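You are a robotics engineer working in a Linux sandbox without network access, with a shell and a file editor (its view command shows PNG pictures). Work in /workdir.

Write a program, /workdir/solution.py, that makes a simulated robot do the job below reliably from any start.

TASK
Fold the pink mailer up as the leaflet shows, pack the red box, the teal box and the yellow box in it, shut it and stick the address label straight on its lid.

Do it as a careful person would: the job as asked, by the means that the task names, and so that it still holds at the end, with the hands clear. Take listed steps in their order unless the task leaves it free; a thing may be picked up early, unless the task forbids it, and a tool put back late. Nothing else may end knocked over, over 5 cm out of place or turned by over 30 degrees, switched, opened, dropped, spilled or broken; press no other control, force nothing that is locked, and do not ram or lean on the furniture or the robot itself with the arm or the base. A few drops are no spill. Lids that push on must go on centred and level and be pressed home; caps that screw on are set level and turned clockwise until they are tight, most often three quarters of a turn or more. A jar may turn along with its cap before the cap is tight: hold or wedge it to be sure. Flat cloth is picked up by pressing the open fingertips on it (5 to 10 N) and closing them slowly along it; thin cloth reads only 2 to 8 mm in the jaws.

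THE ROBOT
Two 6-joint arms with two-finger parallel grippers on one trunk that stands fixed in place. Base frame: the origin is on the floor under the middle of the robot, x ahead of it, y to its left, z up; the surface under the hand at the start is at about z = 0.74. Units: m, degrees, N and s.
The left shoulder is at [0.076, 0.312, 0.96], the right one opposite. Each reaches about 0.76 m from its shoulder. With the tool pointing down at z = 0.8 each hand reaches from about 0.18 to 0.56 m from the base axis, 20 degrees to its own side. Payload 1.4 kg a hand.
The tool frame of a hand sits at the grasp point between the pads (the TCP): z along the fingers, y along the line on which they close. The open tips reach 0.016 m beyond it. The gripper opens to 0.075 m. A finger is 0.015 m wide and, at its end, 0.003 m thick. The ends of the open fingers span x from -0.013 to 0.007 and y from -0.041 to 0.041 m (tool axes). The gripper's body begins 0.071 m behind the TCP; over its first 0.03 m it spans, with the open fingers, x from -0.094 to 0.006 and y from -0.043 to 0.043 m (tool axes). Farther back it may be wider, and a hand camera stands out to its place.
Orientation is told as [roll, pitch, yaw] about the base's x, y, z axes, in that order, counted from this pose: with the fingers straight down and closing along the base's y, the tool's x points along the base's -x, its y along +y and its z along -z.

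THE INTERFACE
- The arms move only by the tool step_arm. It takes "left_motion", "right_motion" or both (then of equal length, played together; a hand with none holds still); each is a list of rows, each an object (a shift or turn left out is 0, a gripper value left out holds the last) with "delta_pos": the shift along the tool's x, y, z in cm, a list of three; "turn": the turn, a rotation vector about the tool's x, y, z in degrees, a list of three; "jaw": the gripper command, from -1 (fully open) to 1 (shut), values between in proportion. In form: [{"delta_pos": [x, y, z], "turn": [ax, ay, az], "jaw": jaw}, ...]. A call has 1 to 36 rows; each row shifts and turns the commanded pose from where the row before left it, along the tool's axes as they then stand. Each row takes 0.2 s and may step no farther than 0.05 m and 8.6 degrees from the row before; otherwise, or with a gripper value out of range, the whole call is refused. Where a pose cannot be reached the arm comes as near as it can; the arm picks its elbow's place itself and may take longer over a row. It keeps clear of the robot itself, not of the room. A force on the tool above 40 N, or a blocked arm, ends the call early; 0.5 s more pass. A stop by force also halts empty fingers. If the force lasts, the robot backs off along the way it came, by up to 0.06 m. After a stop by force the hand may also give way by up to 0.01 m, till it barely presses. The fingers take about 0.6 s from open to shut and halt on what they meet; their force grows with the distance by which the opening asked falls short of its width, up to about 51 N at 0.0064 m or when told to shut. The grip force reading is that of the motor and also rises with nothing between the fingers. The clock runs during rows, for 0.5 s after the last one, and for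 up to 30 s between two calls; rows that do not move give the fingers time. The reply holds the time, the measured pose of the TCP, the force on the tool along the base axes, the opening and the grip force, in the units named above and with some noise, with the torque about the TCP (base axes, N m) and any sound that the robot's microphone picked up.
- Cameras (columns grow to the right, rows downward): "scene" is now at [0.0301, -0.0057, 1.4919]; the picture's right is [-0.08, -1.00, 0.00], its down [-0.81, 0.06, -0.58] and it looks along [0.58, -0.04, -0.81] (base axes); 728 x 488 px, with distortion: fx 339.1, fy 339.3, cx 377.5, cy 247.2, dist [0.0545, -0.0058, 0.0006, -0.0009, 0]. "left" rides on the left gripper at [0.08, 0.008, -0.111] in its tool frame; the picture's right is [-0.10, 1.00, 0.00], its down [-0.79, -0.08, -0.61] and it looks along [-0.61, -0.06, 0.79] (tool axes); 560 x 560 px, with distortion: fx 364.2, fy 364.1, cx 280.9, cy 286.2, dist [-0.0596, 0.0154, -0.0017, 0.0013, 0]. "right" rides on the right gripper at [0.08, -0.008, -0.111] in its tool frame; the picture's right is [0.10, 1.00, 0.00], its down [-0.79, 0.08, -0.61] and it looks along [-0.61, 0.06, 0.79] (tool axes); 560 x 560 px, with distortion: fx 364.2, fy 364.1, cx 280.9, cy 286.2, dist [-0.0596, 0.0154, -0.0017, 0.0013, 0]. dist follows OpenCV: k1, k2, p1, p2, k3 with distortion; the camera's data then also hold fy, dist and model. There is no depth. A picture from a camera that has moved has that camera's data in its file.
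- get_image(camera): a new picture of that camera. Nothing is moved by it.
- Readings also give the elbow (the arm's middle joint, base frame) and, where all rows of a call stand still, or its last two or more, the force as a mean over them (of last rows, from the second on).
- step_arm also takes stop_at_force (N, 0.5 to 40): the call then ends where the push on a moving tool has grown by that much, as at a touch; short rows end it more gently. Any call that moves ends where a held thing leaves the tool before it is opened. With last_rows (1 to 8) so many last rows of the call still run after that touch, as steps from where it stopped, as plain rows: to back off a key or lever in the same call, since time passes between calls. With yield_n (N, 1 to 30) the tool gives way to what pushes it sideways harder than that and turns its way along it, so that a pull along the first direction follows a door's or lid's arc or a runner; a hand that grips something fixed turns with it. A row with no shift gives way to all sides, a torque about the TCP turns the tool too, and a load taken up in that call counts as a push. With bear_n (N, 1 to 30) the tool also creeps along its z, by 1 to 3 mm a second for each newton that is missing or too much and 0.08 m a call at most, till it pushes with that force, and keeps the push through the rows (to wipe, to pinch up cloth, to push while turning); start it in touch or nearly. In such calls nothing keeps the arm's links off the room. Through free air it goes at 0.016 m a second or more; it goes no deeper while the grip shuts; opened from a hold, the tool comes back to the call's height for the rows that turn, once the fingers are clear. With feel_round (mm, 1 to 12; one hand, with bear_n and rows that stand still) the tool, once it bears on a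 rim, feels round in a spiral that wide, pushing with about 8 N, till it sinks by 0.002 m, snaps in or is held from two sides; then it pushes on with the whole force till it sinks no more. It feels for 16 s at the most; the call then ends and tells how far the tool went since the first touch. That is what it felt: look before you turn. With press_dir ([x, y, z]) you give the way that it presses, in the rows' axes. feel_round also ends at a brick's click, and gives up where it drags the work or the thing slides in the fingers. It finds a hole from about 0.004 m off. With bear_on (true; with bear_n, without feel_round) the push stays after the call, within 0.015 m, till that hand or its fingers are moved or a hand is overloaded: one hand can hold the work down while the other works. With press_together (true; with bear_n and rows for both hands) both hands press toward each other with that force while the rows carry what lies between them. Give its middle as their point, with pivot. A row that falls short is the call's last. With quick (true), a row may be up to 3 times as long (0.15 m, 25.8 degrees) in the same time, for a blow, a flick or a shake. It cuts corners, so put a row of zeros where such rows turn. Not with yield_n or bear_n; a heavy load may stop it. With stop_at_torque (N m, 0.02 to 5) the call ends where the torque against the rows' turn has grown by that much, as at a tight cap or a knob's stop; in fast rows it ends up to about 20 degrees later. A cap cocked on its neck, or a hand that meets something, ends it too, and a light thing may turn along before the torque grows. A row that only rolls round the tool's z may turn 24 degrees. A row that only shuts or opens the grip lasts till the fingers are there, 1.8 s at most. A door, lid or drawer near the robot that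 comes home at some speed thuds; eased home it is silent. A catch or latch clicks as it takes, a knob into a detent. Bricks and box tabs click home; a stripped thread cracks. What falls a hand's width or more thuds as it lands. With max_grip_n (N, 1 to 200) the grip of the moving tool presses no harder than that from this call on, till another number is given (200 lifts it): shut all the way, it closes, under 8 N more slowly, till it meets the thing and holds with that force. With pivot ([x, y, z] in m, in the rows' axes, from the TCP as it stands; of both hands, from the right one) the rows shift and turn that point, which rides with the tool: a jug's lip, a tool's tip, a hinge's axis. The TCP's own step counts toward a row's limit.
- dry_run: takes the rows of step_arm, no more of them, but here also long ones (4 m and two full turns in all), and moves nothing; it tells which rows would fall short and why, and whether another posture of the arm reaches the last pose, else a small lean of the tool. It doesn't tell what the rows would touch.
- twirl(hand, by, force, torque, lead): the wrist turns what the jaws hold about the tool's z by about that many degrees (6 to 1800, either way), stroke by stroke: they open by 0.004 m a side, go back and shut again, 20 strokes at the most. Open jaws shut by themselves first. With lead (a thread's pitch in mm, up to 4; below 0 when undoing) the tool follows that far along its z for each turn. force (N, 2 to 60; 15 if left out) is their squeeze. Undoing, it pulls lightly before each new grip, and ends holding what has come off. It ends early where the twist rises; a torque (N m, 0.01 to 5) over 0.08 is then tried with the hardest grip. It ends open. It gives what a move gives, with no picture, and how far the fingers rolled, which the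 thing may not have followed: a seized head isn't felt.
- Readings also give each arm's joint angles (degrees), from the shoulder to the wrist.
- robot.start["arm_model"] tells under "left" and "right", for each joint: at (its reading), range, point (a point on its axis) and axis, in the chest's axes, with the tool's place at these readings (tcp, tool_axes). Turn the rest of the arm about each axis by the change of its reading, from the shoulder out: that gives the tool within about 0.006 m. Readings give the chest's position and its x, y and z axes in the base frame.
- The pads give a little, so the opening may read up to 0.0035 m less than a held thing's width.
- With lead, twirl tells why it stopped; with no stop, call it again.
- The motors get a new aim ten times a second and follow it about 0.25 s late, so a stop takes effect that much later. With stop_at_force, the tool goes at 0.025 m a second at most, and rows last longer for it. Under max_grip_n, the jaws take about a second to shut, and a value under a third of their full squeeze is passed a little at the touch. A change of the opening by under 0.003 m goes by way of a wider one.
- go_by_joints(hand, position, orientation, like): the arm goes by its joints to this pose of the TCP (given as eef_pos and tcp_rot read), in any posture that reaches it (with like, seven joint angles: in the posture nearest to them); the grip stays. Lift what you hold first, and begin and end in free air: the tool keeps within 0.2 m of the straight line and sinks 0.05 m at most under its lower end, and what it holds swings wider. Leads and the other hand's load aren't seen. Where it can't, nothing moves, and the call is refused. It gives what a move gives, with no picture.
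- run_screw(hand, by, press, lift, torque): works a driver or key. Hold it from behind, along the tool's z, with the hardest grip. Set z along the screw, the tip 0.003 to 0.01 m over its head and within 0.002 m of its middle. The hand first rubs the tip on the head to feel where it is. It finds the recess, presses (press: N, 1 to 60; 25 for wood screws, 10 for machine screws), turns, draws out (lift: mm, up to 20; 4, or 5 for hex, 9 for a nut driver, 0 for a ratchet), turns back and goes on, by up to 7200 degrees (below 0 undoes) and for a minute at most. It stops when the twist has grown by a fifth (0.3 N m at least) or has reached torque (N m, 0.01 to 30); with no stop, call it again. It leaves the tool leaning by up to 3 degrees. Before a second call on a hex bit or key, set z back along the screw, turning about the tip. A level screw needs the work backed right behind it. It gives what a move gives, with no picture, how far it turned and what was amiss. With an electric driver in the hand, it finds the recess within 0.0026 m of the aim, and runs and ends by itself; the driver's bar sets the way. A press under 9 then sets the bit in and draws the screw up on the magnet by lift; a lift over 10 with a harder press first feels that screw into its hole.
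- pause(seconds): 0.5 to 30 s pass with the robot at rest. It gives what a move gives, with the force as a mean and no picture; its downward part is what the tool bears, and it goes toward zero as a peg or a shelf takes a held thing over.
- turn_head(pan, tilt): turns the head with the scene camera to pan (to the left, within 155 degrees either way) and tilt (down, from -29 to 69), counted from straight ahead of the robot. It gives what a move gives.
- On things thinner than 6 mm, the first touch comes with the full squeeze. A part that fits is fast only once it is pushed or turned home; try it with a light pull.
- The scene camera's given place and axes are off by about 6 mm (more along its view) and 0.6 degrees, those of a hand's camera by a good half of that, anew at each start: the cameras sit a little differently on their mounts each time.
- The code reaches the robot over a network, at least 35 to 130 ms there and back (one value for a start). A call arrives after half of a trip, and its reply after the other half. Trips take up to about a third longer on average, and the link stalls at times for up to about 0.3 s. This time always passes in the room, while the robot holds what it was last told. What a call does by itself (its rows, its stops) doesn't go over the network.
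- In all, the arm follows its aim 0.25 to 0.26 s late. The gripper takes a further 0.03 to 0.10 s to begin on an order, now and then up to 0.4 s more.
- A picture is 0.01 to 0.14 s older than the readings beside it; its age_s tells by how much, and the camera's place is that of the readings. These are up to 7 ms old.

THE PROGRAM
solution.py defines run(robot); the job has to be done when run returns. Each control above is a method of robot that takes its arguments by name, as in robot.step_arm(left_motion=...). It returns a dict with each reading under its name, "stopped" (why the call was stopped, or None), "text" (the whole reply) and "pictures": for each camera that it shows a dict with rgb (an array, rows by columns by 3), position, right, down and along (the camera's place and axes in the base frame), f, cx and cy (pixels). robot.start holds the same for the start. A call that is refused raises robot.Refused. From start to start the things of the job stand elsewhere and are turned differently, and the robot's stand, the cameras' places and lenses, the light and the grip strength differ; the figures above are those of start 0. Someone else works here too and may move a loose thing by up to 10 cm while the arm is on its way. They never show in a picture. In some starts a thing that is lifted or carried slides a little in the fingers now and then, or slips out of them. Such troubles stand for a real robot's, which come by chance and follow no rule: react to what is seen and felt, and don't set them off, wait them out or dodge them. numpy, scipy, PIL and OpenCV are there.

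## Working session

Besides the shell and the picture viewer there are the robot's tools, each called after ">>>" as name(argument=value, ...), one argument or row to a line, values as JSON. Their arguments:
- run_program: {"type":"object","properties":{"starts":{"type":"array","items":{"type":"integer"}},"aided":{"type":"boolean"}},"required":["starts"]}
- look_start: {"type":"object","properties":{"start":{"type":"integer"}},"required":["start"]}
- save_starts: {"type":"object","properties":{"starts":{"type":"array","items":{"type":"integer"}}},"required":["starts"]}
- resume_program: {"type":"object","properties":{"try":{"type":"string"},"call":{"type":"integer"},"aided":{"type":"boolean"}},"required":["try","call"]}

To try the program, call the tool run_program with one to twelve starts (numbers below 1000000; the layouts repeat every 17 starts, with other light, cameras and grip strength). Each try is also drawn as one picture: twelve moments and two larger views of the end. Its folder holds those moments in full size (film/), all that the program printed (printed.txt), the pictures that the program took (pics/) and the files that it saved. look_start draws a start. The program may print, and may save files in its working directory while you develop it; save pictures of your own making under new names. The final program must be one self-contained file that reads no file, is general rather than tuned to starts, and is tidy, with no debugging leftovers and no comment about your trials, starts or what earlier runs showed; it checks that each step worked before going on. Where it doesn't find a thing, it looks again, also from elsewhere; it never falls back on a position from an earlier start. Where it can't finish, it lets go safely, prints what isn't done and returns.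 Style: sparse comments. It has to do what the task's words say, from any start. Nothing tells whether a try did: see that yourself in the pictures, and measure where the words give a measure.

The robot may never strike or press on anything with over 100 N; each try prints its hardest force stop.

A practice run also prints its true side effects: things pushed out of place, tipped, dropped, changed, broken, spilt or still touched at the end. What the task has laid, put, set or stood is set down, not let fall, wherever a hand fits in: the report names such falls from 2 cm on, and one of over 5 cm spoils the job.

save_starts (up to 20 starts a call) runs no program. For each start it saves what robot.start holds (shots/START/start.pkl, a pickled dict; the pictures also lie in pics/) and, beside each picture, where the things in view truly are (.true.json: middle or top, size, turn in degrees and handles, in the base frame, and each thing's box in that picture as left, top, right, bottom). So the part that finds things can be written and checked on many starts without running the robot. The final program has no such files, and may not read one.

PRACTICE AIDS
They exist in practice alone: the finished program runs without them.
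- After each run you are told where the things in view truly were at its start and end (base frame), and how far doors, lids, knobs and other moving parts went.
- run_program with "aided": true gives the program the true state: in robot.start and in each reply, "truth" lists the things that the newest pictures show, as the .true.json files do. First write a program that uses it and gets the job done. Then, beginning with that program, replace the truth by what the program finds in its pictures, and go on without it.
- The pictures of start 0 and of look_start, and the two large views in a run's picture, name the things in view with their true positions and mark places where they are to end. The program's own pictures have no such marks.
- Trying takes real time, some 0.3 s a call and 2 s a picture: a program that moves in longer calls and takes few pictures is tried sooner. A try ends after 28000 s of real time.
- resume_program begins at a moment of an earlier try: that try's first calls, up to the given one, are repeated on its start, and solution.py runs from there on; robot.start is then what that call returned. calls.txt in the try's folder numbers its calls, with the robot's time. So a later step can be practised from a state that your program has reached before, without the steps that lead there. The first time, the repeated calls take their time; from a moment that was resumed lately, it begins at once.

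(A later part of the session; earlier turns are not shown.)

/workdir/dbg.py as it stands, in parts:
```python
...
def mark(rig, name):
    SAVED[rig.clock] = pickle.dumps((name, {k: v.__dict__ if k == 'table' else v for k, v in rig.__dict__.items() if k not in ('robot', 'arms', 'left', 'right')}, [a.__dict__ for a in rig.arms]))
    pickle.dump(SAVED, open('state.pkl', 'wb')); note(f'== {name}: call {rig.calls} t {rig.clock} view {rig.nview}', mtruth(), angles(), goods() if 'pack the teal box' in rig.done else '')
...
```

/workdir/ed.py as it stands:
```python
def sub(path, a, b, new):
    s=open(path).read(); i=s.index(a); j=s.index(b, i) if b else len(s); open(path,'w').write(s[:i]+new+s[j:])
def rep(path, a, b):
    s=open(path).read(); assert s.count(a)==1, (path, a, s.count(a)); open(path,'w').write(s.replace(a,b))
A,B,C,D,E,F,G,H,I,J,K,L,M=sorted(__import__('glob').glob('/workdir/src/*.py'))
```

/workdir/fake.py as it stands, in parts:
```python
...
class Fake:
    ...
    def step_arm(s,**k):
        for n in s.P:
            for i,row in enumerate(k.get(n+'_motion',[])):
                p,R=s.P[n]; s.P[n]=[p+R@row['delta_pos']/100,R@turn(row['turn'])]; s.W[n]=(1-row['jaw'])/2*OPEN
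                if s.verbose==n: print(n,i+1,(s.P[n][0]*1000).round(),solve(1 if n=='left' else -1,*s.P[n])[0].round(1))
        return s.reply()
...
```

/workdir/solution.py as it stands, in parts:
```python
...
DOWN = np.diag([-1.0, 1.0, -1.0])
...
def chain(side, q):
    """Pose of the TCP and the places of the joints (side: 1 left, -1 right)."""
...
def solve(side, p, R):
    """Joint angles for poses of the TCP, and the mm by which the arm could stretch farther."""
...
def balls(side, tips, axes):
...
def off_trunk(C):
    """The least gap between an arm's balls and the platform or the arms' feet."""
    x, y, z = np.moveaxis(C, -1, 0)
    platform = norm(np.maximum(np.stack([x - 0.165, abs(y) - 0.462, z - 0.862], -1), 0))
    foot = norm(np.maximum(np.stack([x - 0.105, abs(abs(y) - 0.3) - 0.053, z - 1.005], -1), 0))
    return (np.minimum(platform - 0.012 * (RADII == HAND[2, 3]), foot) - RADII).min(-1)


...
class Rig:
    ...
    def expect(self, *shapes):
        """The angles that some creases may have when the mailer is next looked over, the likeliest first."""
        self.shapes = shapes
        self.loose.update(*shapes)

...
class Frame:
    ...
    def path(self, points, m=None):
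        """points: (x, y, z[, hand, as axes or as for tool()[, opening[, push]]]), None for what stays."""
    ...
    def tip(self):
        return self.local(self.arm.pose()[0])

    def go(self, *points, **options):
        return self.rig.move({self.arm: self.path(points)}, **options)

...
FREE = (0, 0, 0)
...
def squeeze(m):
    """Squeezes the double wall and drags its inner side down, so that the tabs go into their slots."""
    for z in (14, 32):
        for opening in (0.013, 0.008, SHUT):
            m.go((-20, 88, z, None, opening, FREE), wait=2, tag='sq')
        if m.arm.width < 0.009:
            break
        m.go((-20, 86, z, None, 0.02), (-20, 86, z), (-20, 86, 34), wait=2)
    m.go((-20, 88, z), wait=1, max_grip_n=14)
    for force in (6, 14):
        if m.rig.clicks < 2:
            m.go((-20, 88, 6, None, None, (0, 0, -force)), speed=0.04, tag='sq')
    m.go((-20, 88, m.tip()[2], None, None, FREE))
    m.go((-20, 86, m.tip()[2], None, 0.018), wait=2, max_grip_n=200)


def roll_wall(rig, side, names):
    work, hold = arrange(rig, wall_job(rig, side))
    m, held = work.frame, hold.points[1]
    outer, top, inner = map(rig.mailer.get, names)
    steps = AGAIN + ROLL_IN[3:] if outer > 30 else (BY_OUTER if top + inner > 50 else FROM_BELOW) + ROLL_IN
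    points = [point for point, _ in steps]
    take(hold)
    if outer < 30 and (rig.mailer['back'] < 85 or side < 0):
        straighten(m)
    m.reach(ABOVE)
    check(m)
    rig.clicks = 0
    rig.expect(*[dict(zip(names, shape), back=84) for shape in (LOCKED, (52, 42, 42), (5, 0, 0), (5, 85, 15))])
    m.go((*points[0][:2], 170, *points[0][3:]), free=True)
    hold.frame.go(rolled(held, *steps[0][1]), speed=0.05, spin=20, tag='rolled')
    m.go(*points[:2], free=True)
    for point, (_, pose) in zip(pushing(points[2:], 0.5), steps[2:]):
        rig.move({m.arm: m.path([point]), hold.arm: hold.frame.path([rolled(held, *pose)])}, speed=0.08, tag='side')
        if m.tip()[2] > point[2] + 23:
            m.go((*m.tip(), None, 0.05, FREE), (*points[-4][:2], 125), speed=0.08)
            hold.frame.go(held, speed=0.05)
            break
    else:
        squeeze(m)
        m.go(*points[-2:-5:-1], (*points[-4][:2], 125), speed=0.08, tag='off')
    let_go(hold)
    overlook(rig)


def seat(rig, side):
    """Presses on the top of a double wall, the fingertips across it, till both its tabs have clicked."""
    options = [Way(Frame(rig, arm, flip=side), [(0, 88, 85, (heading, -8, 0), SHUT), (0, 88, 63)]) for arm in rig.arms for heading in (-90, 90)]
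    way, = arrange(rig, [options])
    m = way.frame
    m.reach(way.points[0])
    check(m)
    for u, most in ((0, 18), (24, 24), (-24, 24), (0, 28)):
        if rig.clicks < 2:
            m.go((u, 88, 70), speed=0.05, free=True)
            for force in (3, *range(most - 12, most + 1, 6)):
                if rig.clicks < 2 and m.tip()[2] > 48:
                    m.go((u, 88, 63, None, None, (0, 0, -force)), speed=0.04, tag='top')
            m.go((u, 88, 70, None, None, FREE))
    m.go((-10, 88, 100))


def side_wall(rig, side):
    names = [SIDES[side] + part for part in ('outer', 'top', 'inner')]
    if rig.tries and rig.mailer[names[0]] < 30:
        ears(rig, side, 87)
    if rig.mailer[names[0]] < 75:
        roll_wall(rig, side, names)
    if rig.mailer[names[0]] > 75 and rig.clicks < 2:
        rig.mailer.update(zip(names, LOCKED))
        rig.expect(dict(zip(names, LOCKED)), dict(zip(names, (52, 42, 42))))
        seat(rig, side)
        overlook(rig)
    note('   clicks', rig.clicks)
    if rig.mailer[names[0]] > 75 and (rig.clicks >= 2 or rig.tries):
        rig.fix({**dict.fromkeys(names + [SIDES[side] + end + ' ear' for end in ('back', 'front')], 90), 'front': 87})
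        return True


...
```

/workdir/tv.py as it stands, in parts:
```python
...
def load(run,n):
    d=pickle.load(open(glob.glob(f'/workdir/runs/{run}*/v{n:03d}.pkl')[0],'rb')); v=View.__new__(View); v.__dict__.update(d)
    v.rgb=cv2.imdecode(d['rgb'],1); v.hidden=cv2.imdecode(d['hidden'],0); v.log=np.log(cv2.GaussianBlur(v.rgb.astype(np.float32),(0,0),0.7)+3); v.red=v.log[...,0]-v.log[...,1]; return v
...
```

```bash
cd /workdir && cat src/d_rig.py; sed -n 1,200p src/a_kin.py
```

```text
OPEN, SHUT = 0.075, 0.0


class Arm:
    """Turns true poses of a point of the hand into rows, allowing for the arm's errors and its joints' friction."""

    def __init__(self, name, reply):
        self.name, self.side = name, 1 if name == 'left' else -1
        self.error, self.lag, self.bias, self.point = np.zeros(20), LAG.copy(), np.zeros(6), TIP
        self.read(reply)
        self.opening, self.load, self.source = self.width, 0, None
        self.sync()

    def read(self, reply):
        self.raw = np.array(reply[self.name + '_eef_pos']), Rot.from_euler('xyz', reply[self.name + '_tcp_rot'], degrees=True).as_matrix() @ DOWN
        self.q = solve(self.side, *self.raw)[0]
        self.joints, self.width = list(reply[self.name + '_joint angles']), reply[self.name + '_grip_width']
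        self.force = np.array(reply[self.name + '_wrist_force'])

    def sync(self):
        """After a stop the commanded pose is not known, and is inferred from where the arm rests."""
        self.want, self.lead, self.push, self.lost = self.q, np.zeros(6), np.zeros(3), True
        self.sent = chain(self.side, self.q - self.bias)[:2]

    def pose(self, q=None):
        p, R = true_pose(self.side, self.q if q is None else q, self.error)
        return p + R @ self.point, R

    def aim(self):
        return self.pose(self.want)

    def room(self, tip, R):
        """Degrees (or mm of stretch) by which the arm stays within its range, its elbow not far back, at these poses of its tip."""
        q, stretch = solve(self.side, tip - R @ TIP - self.error[6:9], R)
        elbow = 0.06 + (0.02 + UPPER * np.sin(np.radians(q[..., 1]))) * np.cos(np.radians(q[..., 0]))
        q = q - self.error[:6]
        return np.min([np.minimum(q - LOW, HIGH - q).min(-1), stretch + 5, (elbow + 0.055) * 300], 0)

    def steps(self, path, speed, spin):
        """path: (place, axes, opening, push in N), None for what stays; gives the same for each row."""
        last, out = (*self.aim(), self.opening, self.push), []
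        for point in path:
            p0, R0, w0, f0 = last
            p, R, w, f = last = [old if new is None else new for old, new in zip_longest(last, point)]
            by = turn_of(R0.T @ R)
            n = int(max(1, np.ceil(max(norm(p - p0) / speed, norm(by) / spin, norm((f - f0) * [4, 4, 1]) / 50) / 0.2 - 1e-3)))
            out += [(p0 + (p - p0) * k, R0 @ turn(by, k), w0 + (w - w0) * k, f0 + (f - f0) * k) for k in np.arange(1, n + 1) / n]
        return out

    def give(self, q, push):
        if not push.any():
            return 0
        lever = np.array([self.pose(q + d)[0] for d in 0.1 * np.eye(6)]) - self.pose(q)[0]
        return np.degrees(lever / np.radians(0.1) @ push / STIFF)

    def row(self, p, R, opening, push):
        q = np.clip(true_joints(self.side, p - R @ self.point, R, self.error), LOW + 1, HIGH - 1)
        self.lead = np.clip(self.lead + (q - self.want) / 0.1, -1, 1)
        self.want, self.opening, self.push = q, opening, push
        p, R, _ = chain(self.side, np.clip(q + self.give(q, push) + self.lead * self.lag - self.bias, LOW + 0.5, HIGH - 0.5))
        p0, R0 = self.sent
        shift, by = R0.T @ (p - p0), turn_of(R0.T @ R)
        k = 1 / max(1, norm(shift) / 0.0495, norm(by) / 8.5)
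        self.sent = p0 + R0 @ shift * k, R0 @ turn(by, k)
        return {'delta_pos': (shift * k * 100).tolist(), 'turn': (by * k).tolist(), 'jaw': float(np.clip(1 - 2 * opening / OPEN, -1, 1))}

    def parts(self):
        p, R = true_pose(self.side, self.q, self.error)
        j = chain(self.side, self.q)[2]
        return [P @ R.T + p for P in hand_parts(self.width)] + [rod(j[2], j[3], 0.045), rod(j[1] + 0.05 * Z, j[2], 0.042), rod(j[0], j[1], 0.055)]

    def camera(self, q, mount, error):
        p, R = true_pose(self.side, q, error)
        return p + R @ (mount[0] + error[14:17]), R @ turn(error[17:]) @ mount[1]


class Rig:
    def __init__(self, robot):
        self.robot = robot
        self.left, self.right = self.arms = Arm('left', robot.start), Arm('right', robot.start)
        self.scene_error = np.zeros(6)
        self.mailer = {**dict.fromkeys(NAMES[1:], 0), 'x': 0.4, 'y': -0.1, 'a': 0.0}
        self.table = Table(0.19, [])
        self.clicks, self.whites = 0, {}
        self.loose, self.shapes, self.carried = set(), [], None
        self.done = set()  #dbg
        self.label_nod, self.labelled = 0, False
        self.tries, self.chance = 0, np.random.RandomState(0)

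    def whim(self, *shape):
        """Noise for choices, so that a step that has failed is done otherwise the next time."""
        return self.chance.uniform(0, 2 * self.tries, shape)

    def expect(self, *shapes):
        """The angles that some creases may have when the mailer is next looked over, the likeliest first."""
        self.shapes = shapes
        self.loose.update(*shapes)

    def fix(self, angles):
        self.mailer.update(angles)
        self.loose -= set(angles)

    def call(self, name, **args):
        reply = getattr(self.robot, name)(**args)
        for arm in self.arms if name != 'get_image' else ():
            arm.read(reply)
        self.clicks += sum(line.count('click') for line in reply['text'].split('\n') if line.startswith('heard'))
        return reply

    def other(self, arm):
        return self.left if arm is self.right else self.right

    def move(self, paths, speed=0.15, spin=30, wait=0, free=False, point=TIP, **options):
        """paths: arm -> path. With free, the hands end touching nothing, and a lasting error is learnt."""
        for arm in paths:
            arm.point = point
        steps = {arm: arm.steps(path, speed, spin) for arm, path in paths.items()}
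        count = max(map(len, steps.values())) + wait
        first = 0
        while first < count:
            rows = {arm.name + '_motion': [arm.row(*s[min(k, len(s) - 1)]) for k in range(first, min(first + 36, count))] for arm, s in steps.items()}
            reply = self.call('step_arm', **rows, **options)
            why, text = reply['stopped'] or '', reply['text']
            short = {name: float(by) for name, by in re.findall(r'(\w+) hand out of reach.*?short by ([\d.]+)', text)}
            allowed = 0 if 'would meet' in text else 0.012
            cut = [arm for arm in self.arms if why and (arm in steps or f'({arm.name} hand)' in text) or short.get(arm.name, -1) >= allowed]
            for arm in self.arms:
                arm.lost |= arm.name in short
            for arm in cut:
                arm.sync()
                if not why:
                    self.anchor(arm)
            if cut and 'left the tool' not in why:
                raise Stop(why or 'a pose was out of reach')
            first += max(1, int(re.search(r'in row (\d+)|$', text)[1] or 1)) if cut else 36
        for arm in steps if free else ():
            miss = arm.pose()[0] - arm.aim()[0]
            if norm(miss) > 0.008: note('   miss', arm.name, miss * 1000, arm.force)
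            if norm(miss) > 0.012 and arm.force @ miss > 9 * norm(miss) and not arm.lost:
                raise Stop('the hand met something')
            if arm.lost:
                self.anchor(arm)
            else:
                arm.bias = np.clip(arm.bias + 0.2 * (arm.q - arm.want), -1, 1)

    def anchor(self, arm):
        """Rows are relative, so after a stop the commanded pose is set anew, to where the arm is."""
        arm.want, arm.sent = arm.q, chain(arm.side, arm.q + arm.lead * arm.lag - arm.bias)[:2]
        p, R = arm.sent
        with suppress(self.robot.Refused):
            self.call('go_by_joints', hand=arm.name, position=p.tolist(), orientation=Rot.from_matrix(R @ DOWN.T).as_euler('xyz', degrees=True).tolist(), like=arm.joints)
            arm.lost = False

    def view(self, arm=None):
        name = arm.name if arm else 'scene'
        view = View(self.call('get_image', camera=name)['pictures'][name])
        if arm:
            p, R = arm.raw
            view.mount = R.T @ (view.p - p), R.T @ view.R
            view.p, view.R = arm.camera(arm.q, view.mount, arm.error)
            view.pivot = arm.pose()[0] - view.p
            view.hide(arm.parts()[:7] + self.other(arm).parts())
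        else:
            view.p, view.R = view.moved(self.scene_error)
            view.hide(self.left.parts() + self.right.parts())
        view.white = self.whites.get(name)
        return view


class Frame:
    """One hand at a point of the mailer, or of another thing. Places are in mm; x is turned by `way`, y is mirrored if `flip` is -1."""

    def __init__(self, rig, arm, u=0, v=0, way=0, flip=1, thing=None, nod=0):
        self.rig, self.arm, self.flip, self.thing, self.nod = rig, arm, flip, thing, nod
        self.at, self.way = np.array([u, v, 0]) / 1000, turn(Z, way)
        self.mirror = np.array([1, flip, 1])

    def pose(self, m=None):
        m = m or self.thing or self.rig.mailer
        Q = turn(Z, m['a'])
        return np.array([m['x'], m['y'], TABLE + m.get('z', 0)]) + Q @ self.at, Q @ self.way

    def path(self, points, m=None):
        """points: (x, y, z[, hand, as axes or as for tool()[, opening[, push]]]), None for what stays."""
        origin, axes = self.pose(m)
        out = []
        for x, y, z, hand, opening, push in ((*p, None, None, None)[:6] for p in points):
            R = None if hand is None else axes @ (axes_of(hand) * np.outer(self.mirror, self.mirror)) @ turn(Y, -self.nod)
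            out.append((origin + axes @ (self.mirror * [x, y, z]) / 1000, R, opening, push and axes @ (self.mirror * push)))
        return out

    def local(self, p):
        origin, axes = self.pose()
        return (p - origin) @ axes * self.mirror * 1000

    def tip(self):
        return self.local(self.arm.pose()[0])

    def go(self, *points, **options):
        return self.rig.move({self.arm: self.path(points)}, **options)

    def reach(self, point):
        travel(self.rig, {self.arm: self.path([point])[0]})
import re
from contextlib import suppress
from functools import lru_cache
from itertools import islice, product, zip_longest

import cv2
import numpy as np
from scipy.optimize import least_squares
from scipy.sparse import coo_matrix
from scipy.sparse.csgraph import dijkstra
from scipy.spatial import ConvexHull, cKDTree
from scipy.spatial.transform import Rotation as Rot

TABLE = 0.74
X, Y, Z = np.eye(3)
DOWN = np.diag([-1.0, 1.0, -1.0])
TIP = np.array([0.0, 0.0, 0.016])
WRIST = np.array([0.044, 0.0, 0.1662])
UPPER, FORE, KNEE, LINK = 0.264, np.hypot(0.245, 0.06), np.arctan2(0.06, 0.245), 0.0741
LOW = np.array([-148, -88, 2, -88, 2, -118.0])
HIGH = np.array([173, 118, 175, 88, 178, 118.0])
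STIFF = np.array([80, 80, 80, 10, 10, 10.0])
LAG = np.array([0.23, 0.85, 0.6, 0.52, 0.53, 0.47])
# errors of an arm: joint zeros, shift, sag, tilt of its foot, shift and turn of its camera
ARM_ERROR = np.array([2.5] * 6 + [0.02] * 3 + [0.6] * 3 + [0.6] * 2 + [0.004] * 3 + [0.4] * 3)


class Trouble(Exception):
    pass


class Stop(Trouble):
    pass


class Hopeless(Trouble):
    pass


def turn(axis, deg=1.0):
    return cv2.Rodrigues(np.array(axis, float) * np.radians(deg))[0]


def turn_of(R):
    return Rot.from_matrix(R).as_rotvec(degrees=True)


def unit(deg):
    a = np.radians(deg)
    return np.stack([np.cos(a), np.sin(a), 0 * a], -1)


def bearing(v):
    return np.degrees(np.arctan2(v[..., 1], v[..., 0]))


def dot(a, b):
    return (a * b).sum(-1)


def wrap(deg):
    return (deg + 180) % 360 - 180


def norm(v):
    return np.linalg.norm(v, axis=-1)


def tool(heading, lean_x=0.0, lean_y=0.0, nod=0.0):
    """Fingers down, heel towards `heading`; the wrist leans towards x and y, and by `nod` to the camera's side."""
    return turn([-lean_y, lean_x, 0]) @ turn(Z, heading) @ DOWN @ turn(Y, -nod)


def axes_of(hand):
    return tool(*hand) if isinstance(hand, tuple) else hand


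def shoulder(side):
    return np.array([0.06, 0.3 * side, 0.96])


def chain(side, q):
    """Pose of the TCP and the places of the joints (side: 1 left, -1 right)."""
    a, b, c, d, e, f = np.radians(q)
    u = unit(-side * q[0])
    n = np.array([-u[1], u[0], 0.0])
    fore = b + c - np.pi / 2
    pitch = fore + d
    joints = [shoulder(side) + 0.02 * u]
    for length, slope in ((UPPER, b - np.pi / 2), (FORE, fore - KNEE), (LINK, pitch)):
        joints.append(joints[-1] + length * (np.cos(slope) * u - np.sin(slope) * Z))
    back = -np.sin(pitch) * u - np.cos(pitch) * Z
    z = np.sin(e) * (np.cos(pitch) * u - np.sin(pitch) * Z) - side * np.cos(e) * n
    x = np.cos(f) * back - side * np.sin(f) * np.cross(z, back)
    R = np.array([x, np.cross(z, x), z]).T
    return joints[3] + R @ WRIST, R, np.array(joints)


def solve(side, p, R):
    """Joint angles for poses of the TCP, and the mm by which the arm could stretch farther."""
    w = p - R @ WRIST - shoulder(side)
    a = bearing(w)
    u = unit(a)
    x, z = R[..., 0], R[..., 2]
    swing = np.arcsin(np.clip(dot(z, unit(a + 90)), -1, 1))
    pitch = np.arctan2(-z[..., 2], dot(z, u))
    r, h = dot(w, u) - 0.02 - LINK * np.cos(pitch), w[..., 2] + LINK * np.sin(pitch)
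    d = np.hypot(r, h)
    b = np.pi / 2 - np.arctan2(h, r) - np.arccos(np.clip((UPPER ** 2 + d * d - FORE ** 2) / (2 * UPPER * d), -1, 1))
    fore = KNEE - np.arctan2(h - UPPER * np.cos(b), r - UPPER * np.sin(b))
    back = -np.sin(pitch)[..., None] * u - np.cos(pitch)[..., None] * Z
    roll = np.arctan2(dot(x, np.cross(z, back)), dot(x, back))
    q = np.stack([np.radians(-side * a), b, np.pi / 2 + fore - b, pitch - fore, np.pi / 2 + side * swing, -side * roll], -1)
    return np.degrees(q), (UPPER + FORE - 0.012 - d) * 1000


def sag(side, q, error):
    joints = chain(side, q)[2]
    return error[:6] + np.r_[0, error[9:12] * ((joints[3] - joints[:3]) @ unit(-side * q[0])) / 0.3, 0, 0]


def true_pose(side, q, error):
    p, R, _ = chain(side, q + sag(side, q, error))
    tilt = turn([*error[12:14], 0])
    return shoulder(side) + tilt @ (p - shoulder(side)) + error[6:9], tilt @ R


def true_joints(side, p, R, error):
    tilt = turn([*error[12:14], 0]).T
    q = solve(side, shoulder(side) + tilt @ (p - error[6:9] - shoulder(side)), tilt @ R)[0]
    return q - sag(side, q, error)


def corners(xs, ys, zs):
    return np.array([[x, y, z] for x in xs for y in ys for z in zs], float)


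def rod(a, b, r):
    return np.vstack([p + r * np.vstack([np.eye(3), -np.eye(3), corners(*[(-0.58, 0.58)] * 3)]) for p in (a, b)])


def hand_parts(width):
    """Convex pieces in the tool frame: finger ends, finger roots, body, then motor and camera."""
    profile = [(0.0, 0.007, 0.0025), (0.026, 0.028, 0.006), (0.045, 0.052, 0.014), (0.064, 0.094, 0.022), (0.087, 0.094, 0.022)]
    parts = [np.vstack([corners((-x, 0.007), (s * width / 2, s * (width / 2 + t)), (0.016 - h,)) for h, x, t in piece])
             for piece in (profile[:2], profile[1:3], profile[2:]) for s in (1, -1)]
    return parts + [corners((-0.094, 0.006), (-0.043, 0.043), (-0.071, -0.101)),
                    rod([-0.044, 0, -0.11], [-0.044, 0, -0.17], 0.032),
                    rod([0.087, 0, -0.12], [0.087, 0, -0.122], 0.02), rod([0.08, 0, -0.125], [-0.02, 0, -0.125], 0.007)]


# balls that fill an arm, in mm: three along the forearm, three at the wrist, then the hand from its motor to its tip
LIMB = np.array([(-165, 45, 45), (-91, 29, 43), (-19, 8, 47), (-61, 5, 49), (-3, 1, 36), (-2, 63, 39)]) / 1000
HAND = np.array([(-43, 0, -171, 34), (-43, 0, -135, 28), (90, 0, -136, 18.5), (30, 0, -140, 12), (-75, 0, -98, 24), (-12, 0, -100, 24), (-82, 50, -75, 15),
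                 (-82, -50, -75, 15), (-30, 35, -80, 18), (-30, -35, -80, 18), (-22, 0, -48, 30), (-10, 0, -26, 19), (-2, 0, -6, 8)]) / 1000
RADII = np.r_[LIMB[:, 2], HAND[:, 3]]


def balls(side, tips, axes):
    q = np.radians(solve(side, tips - axes @ TIP, axes)[0])
    u = unit(-side * np.degrees(q[..., :1]))
    fore = q[..., 1:2] + q[..., 2:3] - np.pi / 2
    slope = np.repeat(np.concatenate([fore - KNEE, fore + q[..., 3:4]], -1), 3, -1)[..., None]
    along, across = np.cos(slope) * u - np.sin(slope) * Z, np.sin(slope) * u + np.cos(slope) * Z
    ends = (tips - axes @ (TIP + WRIST))[..., None, :] - along[..., 3:4, :] * np.repeat([LINK, 0], 3)[:, None]
    return np.concatenate([ends + along * LIMB[:, :1] + across * LIMB[:, 1:2], HAND[:, :3] @ np.swapaxes(axes, -1, -2) + tips[..., None, :]], -2)


def off_trunk(C):
    """The least gap between an arm's balls and the platform or the arms' feet."""
    x, y, z = np.moveaxis(C, -1, 0)
    platform = norm(np.maximum(np.stack([x - 0.165, abs(y) - 0.462, z - 0.862], -1), 0))
    foot = norm(np.maximum(np.stack([x - 0.105, abs(abs(y) - 0.3) - 0.053, z - 1.005], -1), 0))
    return (np.minimum(platform - 0.012 * (RADII == HAND[2, 3]), foot) - RADII).min(-1)


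def between(A, B, count=None):
    """The least gap between the balls of the two arms."""
    A, B, r = A[..., :count, :], B[..., :count, :], RADII[:count]
    squares = dot(A, A)[..., None] + dot(B, B)[..., None, :] - 2 * A @ np.swapaxes(B, -1, -2)
    return (np.sqrt(abs(squares)) - r - r[:, None]).min((-1, -2))
```

```bash
cd /workdir && sed -n 96,108p runs/100_start75/calls.txt | cut -c1-330; echo; sed -n 142,149p runs/100_start75/calls.txt | cut -c1-330; echo; sed -n 114,122p runs/100_start80/calls.txt | cut -c1-330; ls runs/100_start75 | grep -v "^v[0-9]"; cat src/f_plan.py
```

```text
96 151.1 s step_arm
97 151.2 s get_image
98 160.0 s step_arm
99 160.1 s get_image
100 161.6 s step_arm
101 162.8 s step_arm
102 165.6 s step_arm
103 166.4 s go_by_joints
104 169.0 s step_arm
105 169.8 s go_by_joints
106 173.2 s step_arm
107 175.9 s step_arm
108 176.0 s get_image

142 248.3 s step_arm
143 248.4 s get_image
144 250.0 s step_arm
145 251.0 s step_arm
146 253.6 s step_arm
147 254.4 s go_by_joints
148 257.2 s step_arm
149 257.2 s get_image

114 188.7 s get_image
115 190.3 s step_arm
116 191.5 s step_arm
117 194.3 s step_arm
118 195.1 s go_by_joints
119 197.7 s step_arm
120 198.5 s go_by_joints
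121 201.3 s step_arm
122 204.4 s step_arm
calls.txt
film
film.png
log.txt
pics
printed.txt
solution.py
state.pkl


class Table:
    """What stands round the mailer: the table's near edge, and the distance to low, middling and tall things."""

    def __init__(self, near, things):
        self.near = near
        things = [*things, (0.125, GRID[..., 0] < 0.17)]
        self.maps = [(height, cv2.distanceTransform((~mask).astype(np.uint8), cv2.DIST_L2, 5) * CELL) for height, mask in things]

    def clearance(self, P, skip=0):
        i, j = (np.clip((P[..., k] - GRID[0, 0, k]) / CELL + 0.5, 0, GRID.shape[k] - 1).astype(int) for k in (0, 1))
        z = P[..., 2] - TABLE
        return np.min([np.maximum(away[i, j], z - height) for height, away in self.maps[skip:]], 0)


def morph(mask, how, size):
    return cv2.morphologyEx(mask.astype(np.uint8), how, np.ones((size, size), np.uint8)) > 0


def survey(view, state):
    """Coloured things are low, dark ones middling (the label juts out from one), and printed ones at the back tall."""
    uv = view.project(GRID)
    mailer = morph(view.fill(outlines(state)), cv2.MORPH_DILATE, 13).astype(np.uint8)
    seen = view.open_at(uv) & (view.sample(mailer, uv) == 0)
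    colour = cv2.GaussianBlur(view.sample(view.log, uv), (0, 0), 0.7) - table_colour(view)
    r, g, b = np.moveaxis(colour, -1, 0)
    x = GRID[..., 0]
    strip = (x[:, 0] > 0.15) & (x[:, 0] < 0.33), abs(GRID[0, :, 1] + 0.1) < 0.3
    step = np.where(seen[2:] & seen[:-2], g[2:] - g[:-2], 0)[strip[0][1:-1]][:, strip[1]]
    edges = np.flatnonzero((step > 0.15).mean(1) > 0.2)
    near = x[strip[0], 0][edges.max()] if len(edges) else 0.19
    seen &= x > near + 0.012
    low = morph(seen & ((np.ptp(colour, axis=-1) > 0.24) | (r + b - 2 * g > 0.13) & (g < -0.5)), cv2.MORPH_OPEN, 3)
    low = morph(low, cv2.MORPH_CLOSE, 7)
    dark = morph(seen & (g < -0.62) & ~low, cv2.MORPH_OPEN, 5)
    lines = view.sample(cv2.morphologyEx(view.log[..., 1], cv2.MORPH_BLACKHAT, np.ones((5, 5), np.uint8)), uv) > 0.07
    lines = morph(lines & seen & (x > 0.6) & ~morph(low | dark, cv2.MORPH_DILATE, 9), cv2.MORPH_CLOSE, 15)
    return Table(near, [(0.04, low), (0.08, dark | np.roll(dark, -6, 0)), (0.3, morph(lines, cv2.MORPH_OPEN, 3))])


LATTICE = np.arange(0.26, 0.55, 0.015), np.arange(-0.36, 0.17, 0.02), np.arange(-180, 180, 10)
PLACES = corners(*LATTICE)
BENCH = (abs(PLACES - [0.38, -0.1, 0]) < [0.095, 0.225, 125]).all(1)


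def place_of(state):
    return np.array([state['x'], state['y'], state['a']])


def spread(P, places):
    """Points of the mailer's frame at each of the places (x, y, a)."""
    Q = Rot.from_euler('z', places[:, 2:], degrees=True).as_matrix()
    return P @ Q.transpose(0, 2, 1) + (places * [1, 1, 0])[:, None], Q


def apart(a, b):
    """How far places lie from each other, a degree counting for 2 mm."""
    return np.hypot(norm((a - b)[..., :2]), wrap((a - b)[..., 2]) / 500)


def standing(rig, places):
    """The mm to spare round the mailer at these places, and a measure of how crowded it is there."""
    gaps = rig.table.clearance(spread(rim({**rig.mailer, **HOME})[0][::3], places)[0]) * 1000
    ledge = (spread(corners((-0.056, 0.056), (-0.09, 0.09), (0,)), places)[0][..., 0].min(1) - rig.table.near + 0.01) * 1000
    return np.minimum(gaps.min(1), ledge), (np.maximum(1 - gaps / 32, 0) ** 3).sum(1) * 4 + np.maximum(5 - ledge, 0) / 3


def leeway(rig, arm, tips, axes, skip=0):
    """The margin of poses of a hand to the arm's limits, the robot's trunk and the things on the table; 10 is ample."""
    margin = arm.room(tips, axes)
    ok = margin > -3
    C, tips = balls(arm.side, tips[ok], axes[ok]), tips[ok]
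    ledge = np.where(tips[:, 2] < TABLE + 0.003, tips[:, 0] - rig.table.near - 0.02, 1)
    free = np.min([(rig.table.clearance(C, skip) - RADII).min(-1), off_trunk(C) - 0.008, ledge], 0)
    margin[ok] = np.minimum(margin[ok], 700 * free)
    return margin


@lru_cache(8)
def lid_points(*angles):
    return cKDTree(surface({**dict(zip(NAMES[1:], angles)), **HOME}, ['lid', 'flap', 'Lwing', 'Rwing']))


class Way:
    """A path for one hand. Along its first `alone` points the other hand is not near; `berth` is extra room to that hand.
    If `shy`, the wrist and forearm must keep off the lid as it now stands."""

    def __init__(self, frame, points, alone=0, berth=0, shy=True):
        self.frame, self.points, self.arm, self.alone, self.berth = frame, points, frame.arm, alone, berth
        self.shy = shy and not frame.thing and frame.rig.mailer['back'] > 50
        self.tips, self.axes = [], []
        for p, R, *_ in frame.path(points, HOME):
            self.tips.append(p)
            self.axes.append(self.axes[-1] if R is None else R)
        self.tips, self.axes = np.array(self.tips), np.array(self.axes)
        self.wrists = (self.tips - self.axes @ (WRIST + TIP))[alone:]

    def poses(self, places, which=slice(None)):
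        tips, Q = spread(self.tips[which], places)
        return tips, Q[:, None] @ self.axes[which]

    def margin(self, places, skip=0):
        margin = self.arm.room(*self.poses(places)).min(1)
        ok = margin > -3
        if ok.any():
            margin[ok] = leeway(self.frame.rig, self.arm, *self.poses(places[ok]), skip).min(1)
        ok = margin > 0
        if self.shy and ok.any():
            margin[ok] = np.minimum(margin[ok], np.interp(self.off_lid(places[ok]), [-0.04, -0.008, 0.04], [1, 2.5, 36]))
        return margin

    def off_lid(self, places):
        limb = balls(self.arm.side, *self.poses(places))[..., :len(LIMB), :] - (places * [1, 1, 0])[:, None, None]
        lid = lid_points(*map(self.frame.rig.mailer.get, NAMES[1:]))
        return (lid.query(limb @ spread(self.tips, places)[1][:, None], distance_upper_bound=0.08)[0] - LIMB[:, 2]).min((1, 2))


FACES = [ConvexHull(P).equations for P in hand_parts(0)]


def keeps_off(way, k, state, names):
    """Whether the hand at a point of its way keeps off these panels."""
    P = (surface({**state, **HOME}, names) - way.tips[k]) @ way.axes[k] + TIP
    return min((P @ faces[:, :3].T + faces[:, 3]).max(1).min() for faces in FACES) > 0.005


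def spares(way):
    state = {**way.frame.rig.mailer, 'front': 90}
    return keeps_off(way, 1, state, [name for name in NAMES[2:] if 'front' not in name or state[name] > 20])


def grasps(m, hands, places, after=lambda point: []):
    """For each hand, the way to the first of the places (v, z) on the front wall where it fits."""
    slant = np.cos(np.radians(np.clip(m.rig.mailer['front'] - 20 * m.rig.tries, 40, 90)))
    options = [[Way(m, [(-58 - 34 * slant, v, 100, hand, 0.048 + 0.025 * slant), (-58, v, z, hand), *after((-58, v, z, hand))]) for v, z in places] for hand in hands]
    return [way for ways in options for way in islice(filter(spares, ways), 1)]


def margins(job, places):
    """job: ways for the working hand, then (if any) for the holding hand. Gives the margin of each pair at each place."""
    work = np.array([way.margin(places) for way in job[0]]).T[:, :, None]
    if len(job) == 1:
        return work
    score = np.minimum(work, np.array([way.margin(places) for way in job[1]]).T[:, None])
    left = unit(90 - places[:, 2])
    for (i, a), (j, b) in product(enumerate(job[0]), enumerate(job[1])):
        spans = a.wrists[:, None] - b.wrists
        crossed = (left @ spans.reshape(-1, 3).T * a.arm.side).min(1) + 0.05
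        score[:, i, j] = np.minimum(score[:, i, j], crossed * 500) if a.arm is not b.arm else -99
        ok = score[:, i, j] > -3
        if ok.any():
            nearest = np.unravel_index(np.argsort(norm(spans), None)[:8:2], spans.shape[:2])
            A, B = (balls(way.arm.side, *way.poses(places[ok], k + way.alone)) for way, k in zip((a, b), nearest))
            score[ok, i, j] = np.minimum(score[ok, i, j], (between(A, B, -3).min(1) - 0.015 - b.berth) * 800)
    return score


def slides(rig, toll):
    """For each of the places, how hard it is to slide the mailer there, and the place before it on the way."""
    index = np.arange(len(PLACES)).reshape([len(axis) for axis in LATTICE])
    a, b = np.hstack([[index.ravel(), np.roll(index, step, (0, 1, 2)).ravel()] for step in product((-1, 0, 1), repeat=3) if any(step)])
    length = apart(PLACES[a], PLACES[b])
    graph = coo_matrix((length * (toll[a] + toll[b]) / 2 + 1000 * (length > 0.05), (a, b)))
    return dijkstra(graph, indices=apart(PLACES, place_of(rig.mailer)).argmin(), return_predecessors=True)


def best_path(rig, jobs, spots):
    """Places from here to one that suits the first job and, as far as may be, those after it, and that is easy to get to."""
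    spare, crowding = standing(rig, PLACES)
    P = spread(spots, PLACES)[0]
    far = np.array([(norm((P - shoulder(side))[..., :2]) + (P[..., 0] < 0.27)).min(1) for side in SIDES])
    awkward = far.max(0) > 0.52 if len(spots) > 1 else (far.min(0) > 0.47) | (abs(PLACES[:, 2]) > 130)
    cost, before = slides(rig, 1 + crowding + 6 * awkward)
    k = np.flatnonzero(BENCH & (spare > -2))
    if not len(k):
        raise Trouble('there is no room to work on the mailer')
    merit = lambda places: np.minimum(margins(jobs[0], places).max((1, 2)), standing(rig, places)[0] / 2 + 3)
    margin = merit(PLACES[k])
    ok = margin >= min(margin.max() - 2, 4)
    k, score = k[ok], np.interp(margin[ok], [0, 7, 14], [0, 16, 22])
    for job in jobs[1:]:
        score = score + 0.5 * np.clip(margins(job, PLACES[k]).max((1, 2)), 0, 10)
    nodes = [k[np.argmax(score + 0.1 * np.minimum(spare[k], 25) - 22 * cost[k] + rig.whim(len(k)))]]
    while before[nodes[-1]] >= 0:
        nodes.append(before[nodes[-1]])
    path = np.array([place_of(rig.mailer), *PLACES[nodes[-2::-1] or nodes]])
    nearby = path[-1] + corners((0, -0.007, 0.007), (0, -0.009, 0.009), (0, -4, 4))
    path[-1] = nearby[np.argmax(np.minimum(merit(nearby), 10))]
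    path[:, 2] = np.unwrap(path[:, 2], period=360)
    for _ in range(2):
        path[1:-1] = (path[:-2] + 2 * path[1:-1] + path[2:]) / 4
    s = np.r_[0, np.cumsum(apart(path[1:], path[:-1]) + 1e-6)]
    return np.array([np.interp(np.linspace(0, s[-1], 25), s, column) for column in path.T]).T


def route(rig, arm, goal, R, width):
    """The shortest of some paths for the tip that keeps the hand clear of the mailer, the things and the other hand."""
    other = rig.other(arm)
    arm.point = other.point = TIP
    start, R0 = arm.aim()
    card, tilting = cKDTree(surface(rig.mailer)), Rot.align_vectors([R @ Z], [R0 @ Z])[0]
    twist = turn_of((tilting.as_matrix() @ R0).T @ R)[2]
    rolls = solve(arm.side, np.array([start, goal]), np.array([R0, R]))[0][:, 5]
    twist -= 360 * round((twist + arm.side * (rolls[1] - rolls[0])) / 360)
    radii = RADII + np.r_[np.zeros(len(RADII) - 3), width / 2, width / 2, max(width / 2, arm.load + 0.005)]
    others = balls(other.side, *other.aim())
    middle = np.array([rig.mailer['x'], rig.mailer['y'], TABLE])
    up = lambda p, z: np.array([*p[:2], max(p[2], TABLE + z)])
    vias = [([], 0)] + [([up(start, z), up(goal, z)], lean) for z, lean in ((0.09, 0), (0.15, 0), (0.2, 0), (0.2, 25), (0.27, 0), (0.25, 30), (0.28, 50))]
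    for a, (r, z) in product(range(0, 360, 30), ((0.14, 0.12), (0.23, 0.15), (0.17, 0.2))):
        via = middle + r * unit(a) + z * Z
        vias += [([via], 0), ([up(start, z - 0.02), via, up(goal, z - 0.02)], 0)]
    for part, lean in product((0.4, 0.6), (20, 40)):
        via = up(start + part * (goal - start), 0.28)
        vias += [([up(start, 0.27), via], lean), ([via, up(goal, 0.27)], lean)]
    across = unit(bearing((start + goal) / 2 - shoulder(arm.side)) - 90)

    def poses(t, s, points, lean):
        tilt = np.interp(t, s, np.r_[0, [lean] * (len(s) - 2), 0])
        part = t[:, None] / s[-1]
        turns = [Rot.from_rotvec(v, degrees=True).as_matrix() for v in (tilt[:, None] * across, part * tilting.as_rotvec(degrees=True), part * twist * Z)]
        return np.array([np.interp(t, s, p) for p in points.T]).T, turns[0] @ turns[1] @ R0 @ turns[2]
    best = (np.inf,)
    for via, lean in vias:
        points = np.array([start, *via, goal])
        s = np.r_[0, np.cumsum(norm(np.diff(points, axis=0)) + 1e-4)]
        if s[-1] > best[0]:
            continue
        t = np.linspace(0, s[-1], 30)
        tips, axes = poses(t, s, points, lean)
        C = balls(arm.side, tips, axes)
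        free = (np.min([card.query(C)[0], rig.table.clearance(C), C[..., 2] - TABLE], 0) - radii).min(1)
        free = np.min([free, between(C, others) - 0.025, off_trunk(C)], 0)
        need = np.minimum(0.025, np.minimum(free[0] + 0.25 * t, free[-1] + 0.25 * t[::-1]))
        cost = s[-1] + 40 * (need - free).max() + 0.05 * max(0, 3 - arm.room(tips, axes)[1:-1].min()) + lean / 300
        if cost < best[0]:
            best = cost, s, points, lean
            lack = (need - free).max(); k = (need - free).argmax(); F = np.array([card.query(C[k])[0], rig.table.clearance(C[k]), C[k, :, 2] - TABLE]) - radii; dbg = (k, len(via), np.array(np.unravel_index(F.argmin(), F.shape)), F.min() * 1000, free[k] * 1000, free[0] * 1000, free[-1] * 1000)  #dbg
    s = best[1]
    if lack > 0.01: note('!! route', arm.name, *dbg, lack * 1000)
    return list(zip(*poses(np.union1d(s, np.linspace(0, s[-1], 2 + int(abs(twist) / 70)))[1:], *best[1:])))


def travel(rig, goals):
    """goals: arm -> (place of the tip, axes, opening), the last two None if they stay."""
    paths = {}
    for arm, (p, R, opening, *_) in goals.items():
        opening = arm.opening if opening is None else opening
        first, *rest = route(rig, arm, p, arm.aim()[1] if R is None else R, max(opening, arm.width))
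        paths[arm] = [(*first, opening, 0 * Z), *rest]
    rig.move(paths, speed=0.2, spin=38, free=True)


def park(rig, *arms):
    homes = {rig.left: (np.array([0.23, 0.33, 0.96]), tool(0), None), rig.right: (np.array([0.2, -0.47, 0.96]), tool(-25), None)}
    goals = {arm: homes[arm] for arm in arms if norm(arm.aim()[0] - homes[arm][0]) > 0.02}
    if goals:
        travel(rig, goals)


def withdraw(rig):
    """Lets go of the card and draws both hands back from where they are."""
    for arm in rig.arms:
        p, R = arm.pose()
        loose = (p, R, None if arm.load else min(arm.width + 0.012, OPEN), 0 * Z)
        clear = np.maximum(p - 0.04 * R @ Z + 0.04 * Z, [min(p[0], 0.33), -1, 0])
        if p[2] < TABLE + 0.2:
            with suppress(Stop):
                rig.move({arm: [loose, loose, loose, (clear,)]}, speed=0.06, free=True, max_grip_n=200)
    for arm in rig.arms * 2:
        with suppress(Stop):
            park(rig, arm)
```

```bash
cd /workdir && cat > tmp/q1.py <<'E'
import sys,pickle; sys.path.insert(0,'/workdir')
import solution as S, numpy as np, cv2
np.set_printoptions(precision=3,suppress=True,linewidth=200)
ims=[]
for f in ('100_start75/v039','100_start75/v048','100_start80/v041'):
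    d=pickle.load(open('/workdir/runs/'+f+'.pkl','rb'))
    for side,((p,R),w) in zip((1,-1),d['hands']):
        q,s=S.solve(side,p-R@S.TIP,R); j=S.chain(side,q)[2]
        print(f,side,p,w,q.round(0),round(s),'elbow',j[1],'wrist',j[2],j[3], 'trunk',S.off_trunk(S.balls(side,p,R)))
    im=cv2.imdecode(d['rgb'],1)[...,::-1]; ims.append(cv2.resize(im,(int(im.shape[1]*488/im.shape[0]),488)))
cv2.imwrite('/workdir/tmp/a.png',np.hstack(ims))
E
python3 tmp/q1.py; grep -c "force on the tool" runs/09[89]_*/log.txt runs/100*/log.txt | grep -v ":0"; grep -B3 "^TROUBLE stopped.*force" runs/09[89]_*/log.txt | cut -c1-170 | grep -v ">>"
```

```text
100_start75/v039 1 [ 0.326 -0.182  0.82 ] 0.0 [58. 51. 68. 35. 89. 33.] 44 elbow [0.178 0.11  1.128] wrist [ 0.307 -0.098  1.065] [ 0.324 -0.126  0.998] trunk 0.04037212473234185
100_start75/v039 -1 [ 0.556 -0.275  0.819] 0.0 [ 3. 48. 70. 44. 90. -0.] 49 elbow [ 0.275 -0.289  1.137] wrist [ 0.52  -0.277  1.077] [ 0.542 -0.276  1.006] trunk 0.24008139978560047
100_start75/v048 1 [0.232 0.33  0.96 ] 0.0 [ -8. -12. 116.  76.  90.  -8.] 180 elbow [0.027 0.295 1.219] wrist [0.276 0.331 1.216] [0.276 0.331 1.142] trunk 0.07967732298525543
100_start75/v048 -1 [ 0.342 -0.083  0.841] 0.065 [36. 32. 91. 56. 89. 11.] 102 elbow [ 0.191 -0.206  1.183] wrist [ 0.383 -0.067  1.097] [ 0.383 -0.067  1.023] trunk 0.11917448701597437
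100_start80/v041 1 [ 0.324 -0.063  0.809] 0.0 [ 46.  26. 122.   4.  83. 105.] 202 elbow [0.154 0.204 1.198] wrist [0.28  0.074 1.023] [0.305 0.049 0.958] trunk 0.0831605838304764
100_start80/v041 -1 [ 0.398 -0.245  0.739] 0.0 [  7.  56.  80.  64.  74. -53.] 71 elbow [ 0.297 -0.272  1.108] wrist [ 0.509 -0.248  0.975] [ 0.485 -0.25   0.905] trunk 0.20039288747743592
runs/098_start25/log.txt:1
runs/098_start26/log.txt:1
runs/098_start28/log.txt:2
runs/098_start31/log.txt:1
runs/098_start33/log.txt:4
runs/098_start37/log.txt:2
runs/098_start41/log.txt:2
runs/098_start44/log.txt:1
runs/099_start62/log.txt:3
runs/099_start63/log.txt:2
runs/100_start75/log.txt:4
runs/100_start80/log.txt:3
runs/098_start33/log.txt-{'name': 'address label', 'centre': [0.384, -0.07, 0.802], 'size': [0.05, 0.08, 0.0], 'yaw': -24.0, 'tilt': 2, 'foot_top_z': [0.8, 0.804], 'fresh
runs/098_start33/log.txt-dab      l c [-1 -24 60] d [1 1 1] w 0 F [1 -1 10] | M360,-58,66 BW91 LID91 TF89
runs/098_start33/log.txt:TROUBLE stopped in row 3 (left hand): the force on the tool passed its limit at 40 N (the readings are from after the stop); the commanded pose i
--
runs/098_start37/log.txt-dab      l c [-11 -23 58] d [3 3 1] w 0 F [2 -1 12] | M340,-99,75 BW91 LID91 TF89
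runs/098_start37/log.txt-dab      l c [-16 -23 58] d [2 2 1] w 0 F [2 0 10] | M340,-99,75 BW91 LID91 TF89
runs/098_start37/log.txt:TROUBLE stopped in row 3 (left hand): the force on the tool passed its limit at 40 N (the readings are from after the stop); the commanded pose i
--
runs/098_start41/log.txt-dab      l c [32 -24 59] d [-1 3 4] w 0 F [1 0 9] | M330,-66,79 BW91 LID91 TF88
runs/098_start41/log.txt-dab      l c [-7 -24 59] d [4 1 2] w 0 F [2 2 9] | M330,-66,79 BW91 LID91 TF89
runs/098_start41/log.txt:TROUBLE stopped in row 3 (left hand): the force on the tool passed its limit at 40 N (the readings are from after the stop); the commanded pose i
```

View /workdir/tmp/a.png

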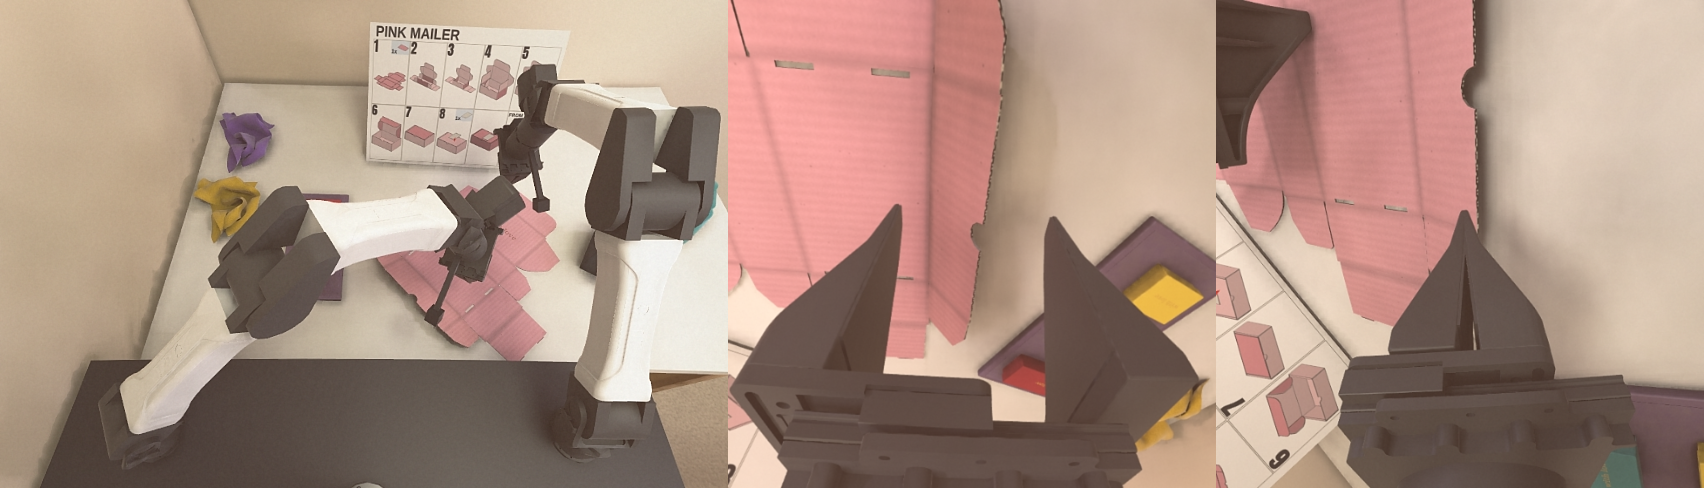

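```bash
cd /workdir && cat > tmp/e1.py <<'E'
from ed import *
rep('dbg.py',"[a.__dict__ for a in rig.arms]))","[dict(a.__dict__, source=None) for a in rig.arms]))")
rep(I,"""    for force in (6, 14):
        if m.rig.clicks < 2:
            m.go((-20, 88, 6, None, None, (0, 0, -force)), speed=0.04, tag='sq')
    m.go((-20, 88, m.tip()[2], None, None, FREE))""","""    for force, lean in ((6, 0), (14, 0), (12, -6), (15, -2)):
        if m.rig.clicks < 2:
            m.go((-20, 88, 6, (0, -18, lean), None, (0, 0, -force)), speed=0.04, spin=12, tag='sq')
    m.go((-20, 88, m.tip()[2], (0, -18, 0), None, FREE))""")
rep(I,"""    rig.clicks = 0
    rig.expect(*[dict(zip(names, shape), back=84)""","""    if outer < 75:
        rig.clicks = 0
    rig.expect(*[dict(zip(names, shape), back=84)""")
rep(I,"((0, 18), (24, 24), (-24, 24), (0, 28))","((0, 18), (24, 22), (-24, 22))")
rep(I,"""    if rig.mailer[names[0]] < 75:
        roll_wall""","""    if rig.mailer[names[0]] < 75 or rig.clicks < 2:
        roll_wall""")
rep(I,"(rig.clicks >= 2 or rig.tries):","(rig.clicks >= 2 or rig.tries > 2):")
E
PYTHONPATH=. python3 tmp/e1.py && ./mk 100_start73 && cat >> solution.py <<'E'

_run = run
def run(robot):
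    s = robot.start
    if abs(s['clock'] - 160.1) > 0.3:
        return _run(robot)
    def rows(name, r, dz, n):
        R = Rot.from_euler('xyz', r[name + '_tcp_rot'], degrees=True).as_matrix() @ DOWN
        return [{'delta_pos': (R.T @ [0, 0, dz]).tolist()}] * n
    keep = ('clock', 'stopped', 'right_eef', 'right_wrist', 'right_torque', 'left_eef', 'left_wrist', 'heard', 'right_joint')
    def show(r): print(' | '.join(l[:110] for l in r['text'].split('\n') if l.startswith(keep)))
    show(s)
    for dz, n in ((-2.27, 3), (2.27, 3), (-2.27, 3), (2.27, 3)):
        s = robot.step_arm(right_motion=rows('right', s, dz, n), left_motion=rows('left', s, dz, n)); show(s)
E
```

```text
100_start73 {'find the mailer': 4, 'calibrate the left arm': 28, 'draw the mailer clear': 52, 'raise the front wall': 90, 'fold the back wall': 167, 'crease the front wall': 203, 'fold the left ears in': 236, 'fold the right ears in': 268, 'roll the right wall': 306, 'roll the left wall (not yet)': 381, 'roll the left wall': 410, 'pack the teal box (not yet)': 416}
unused ['ConvexHull', 'LABEL', 'pack', 'sys']
twice {'Rig'}
16:36:24
```

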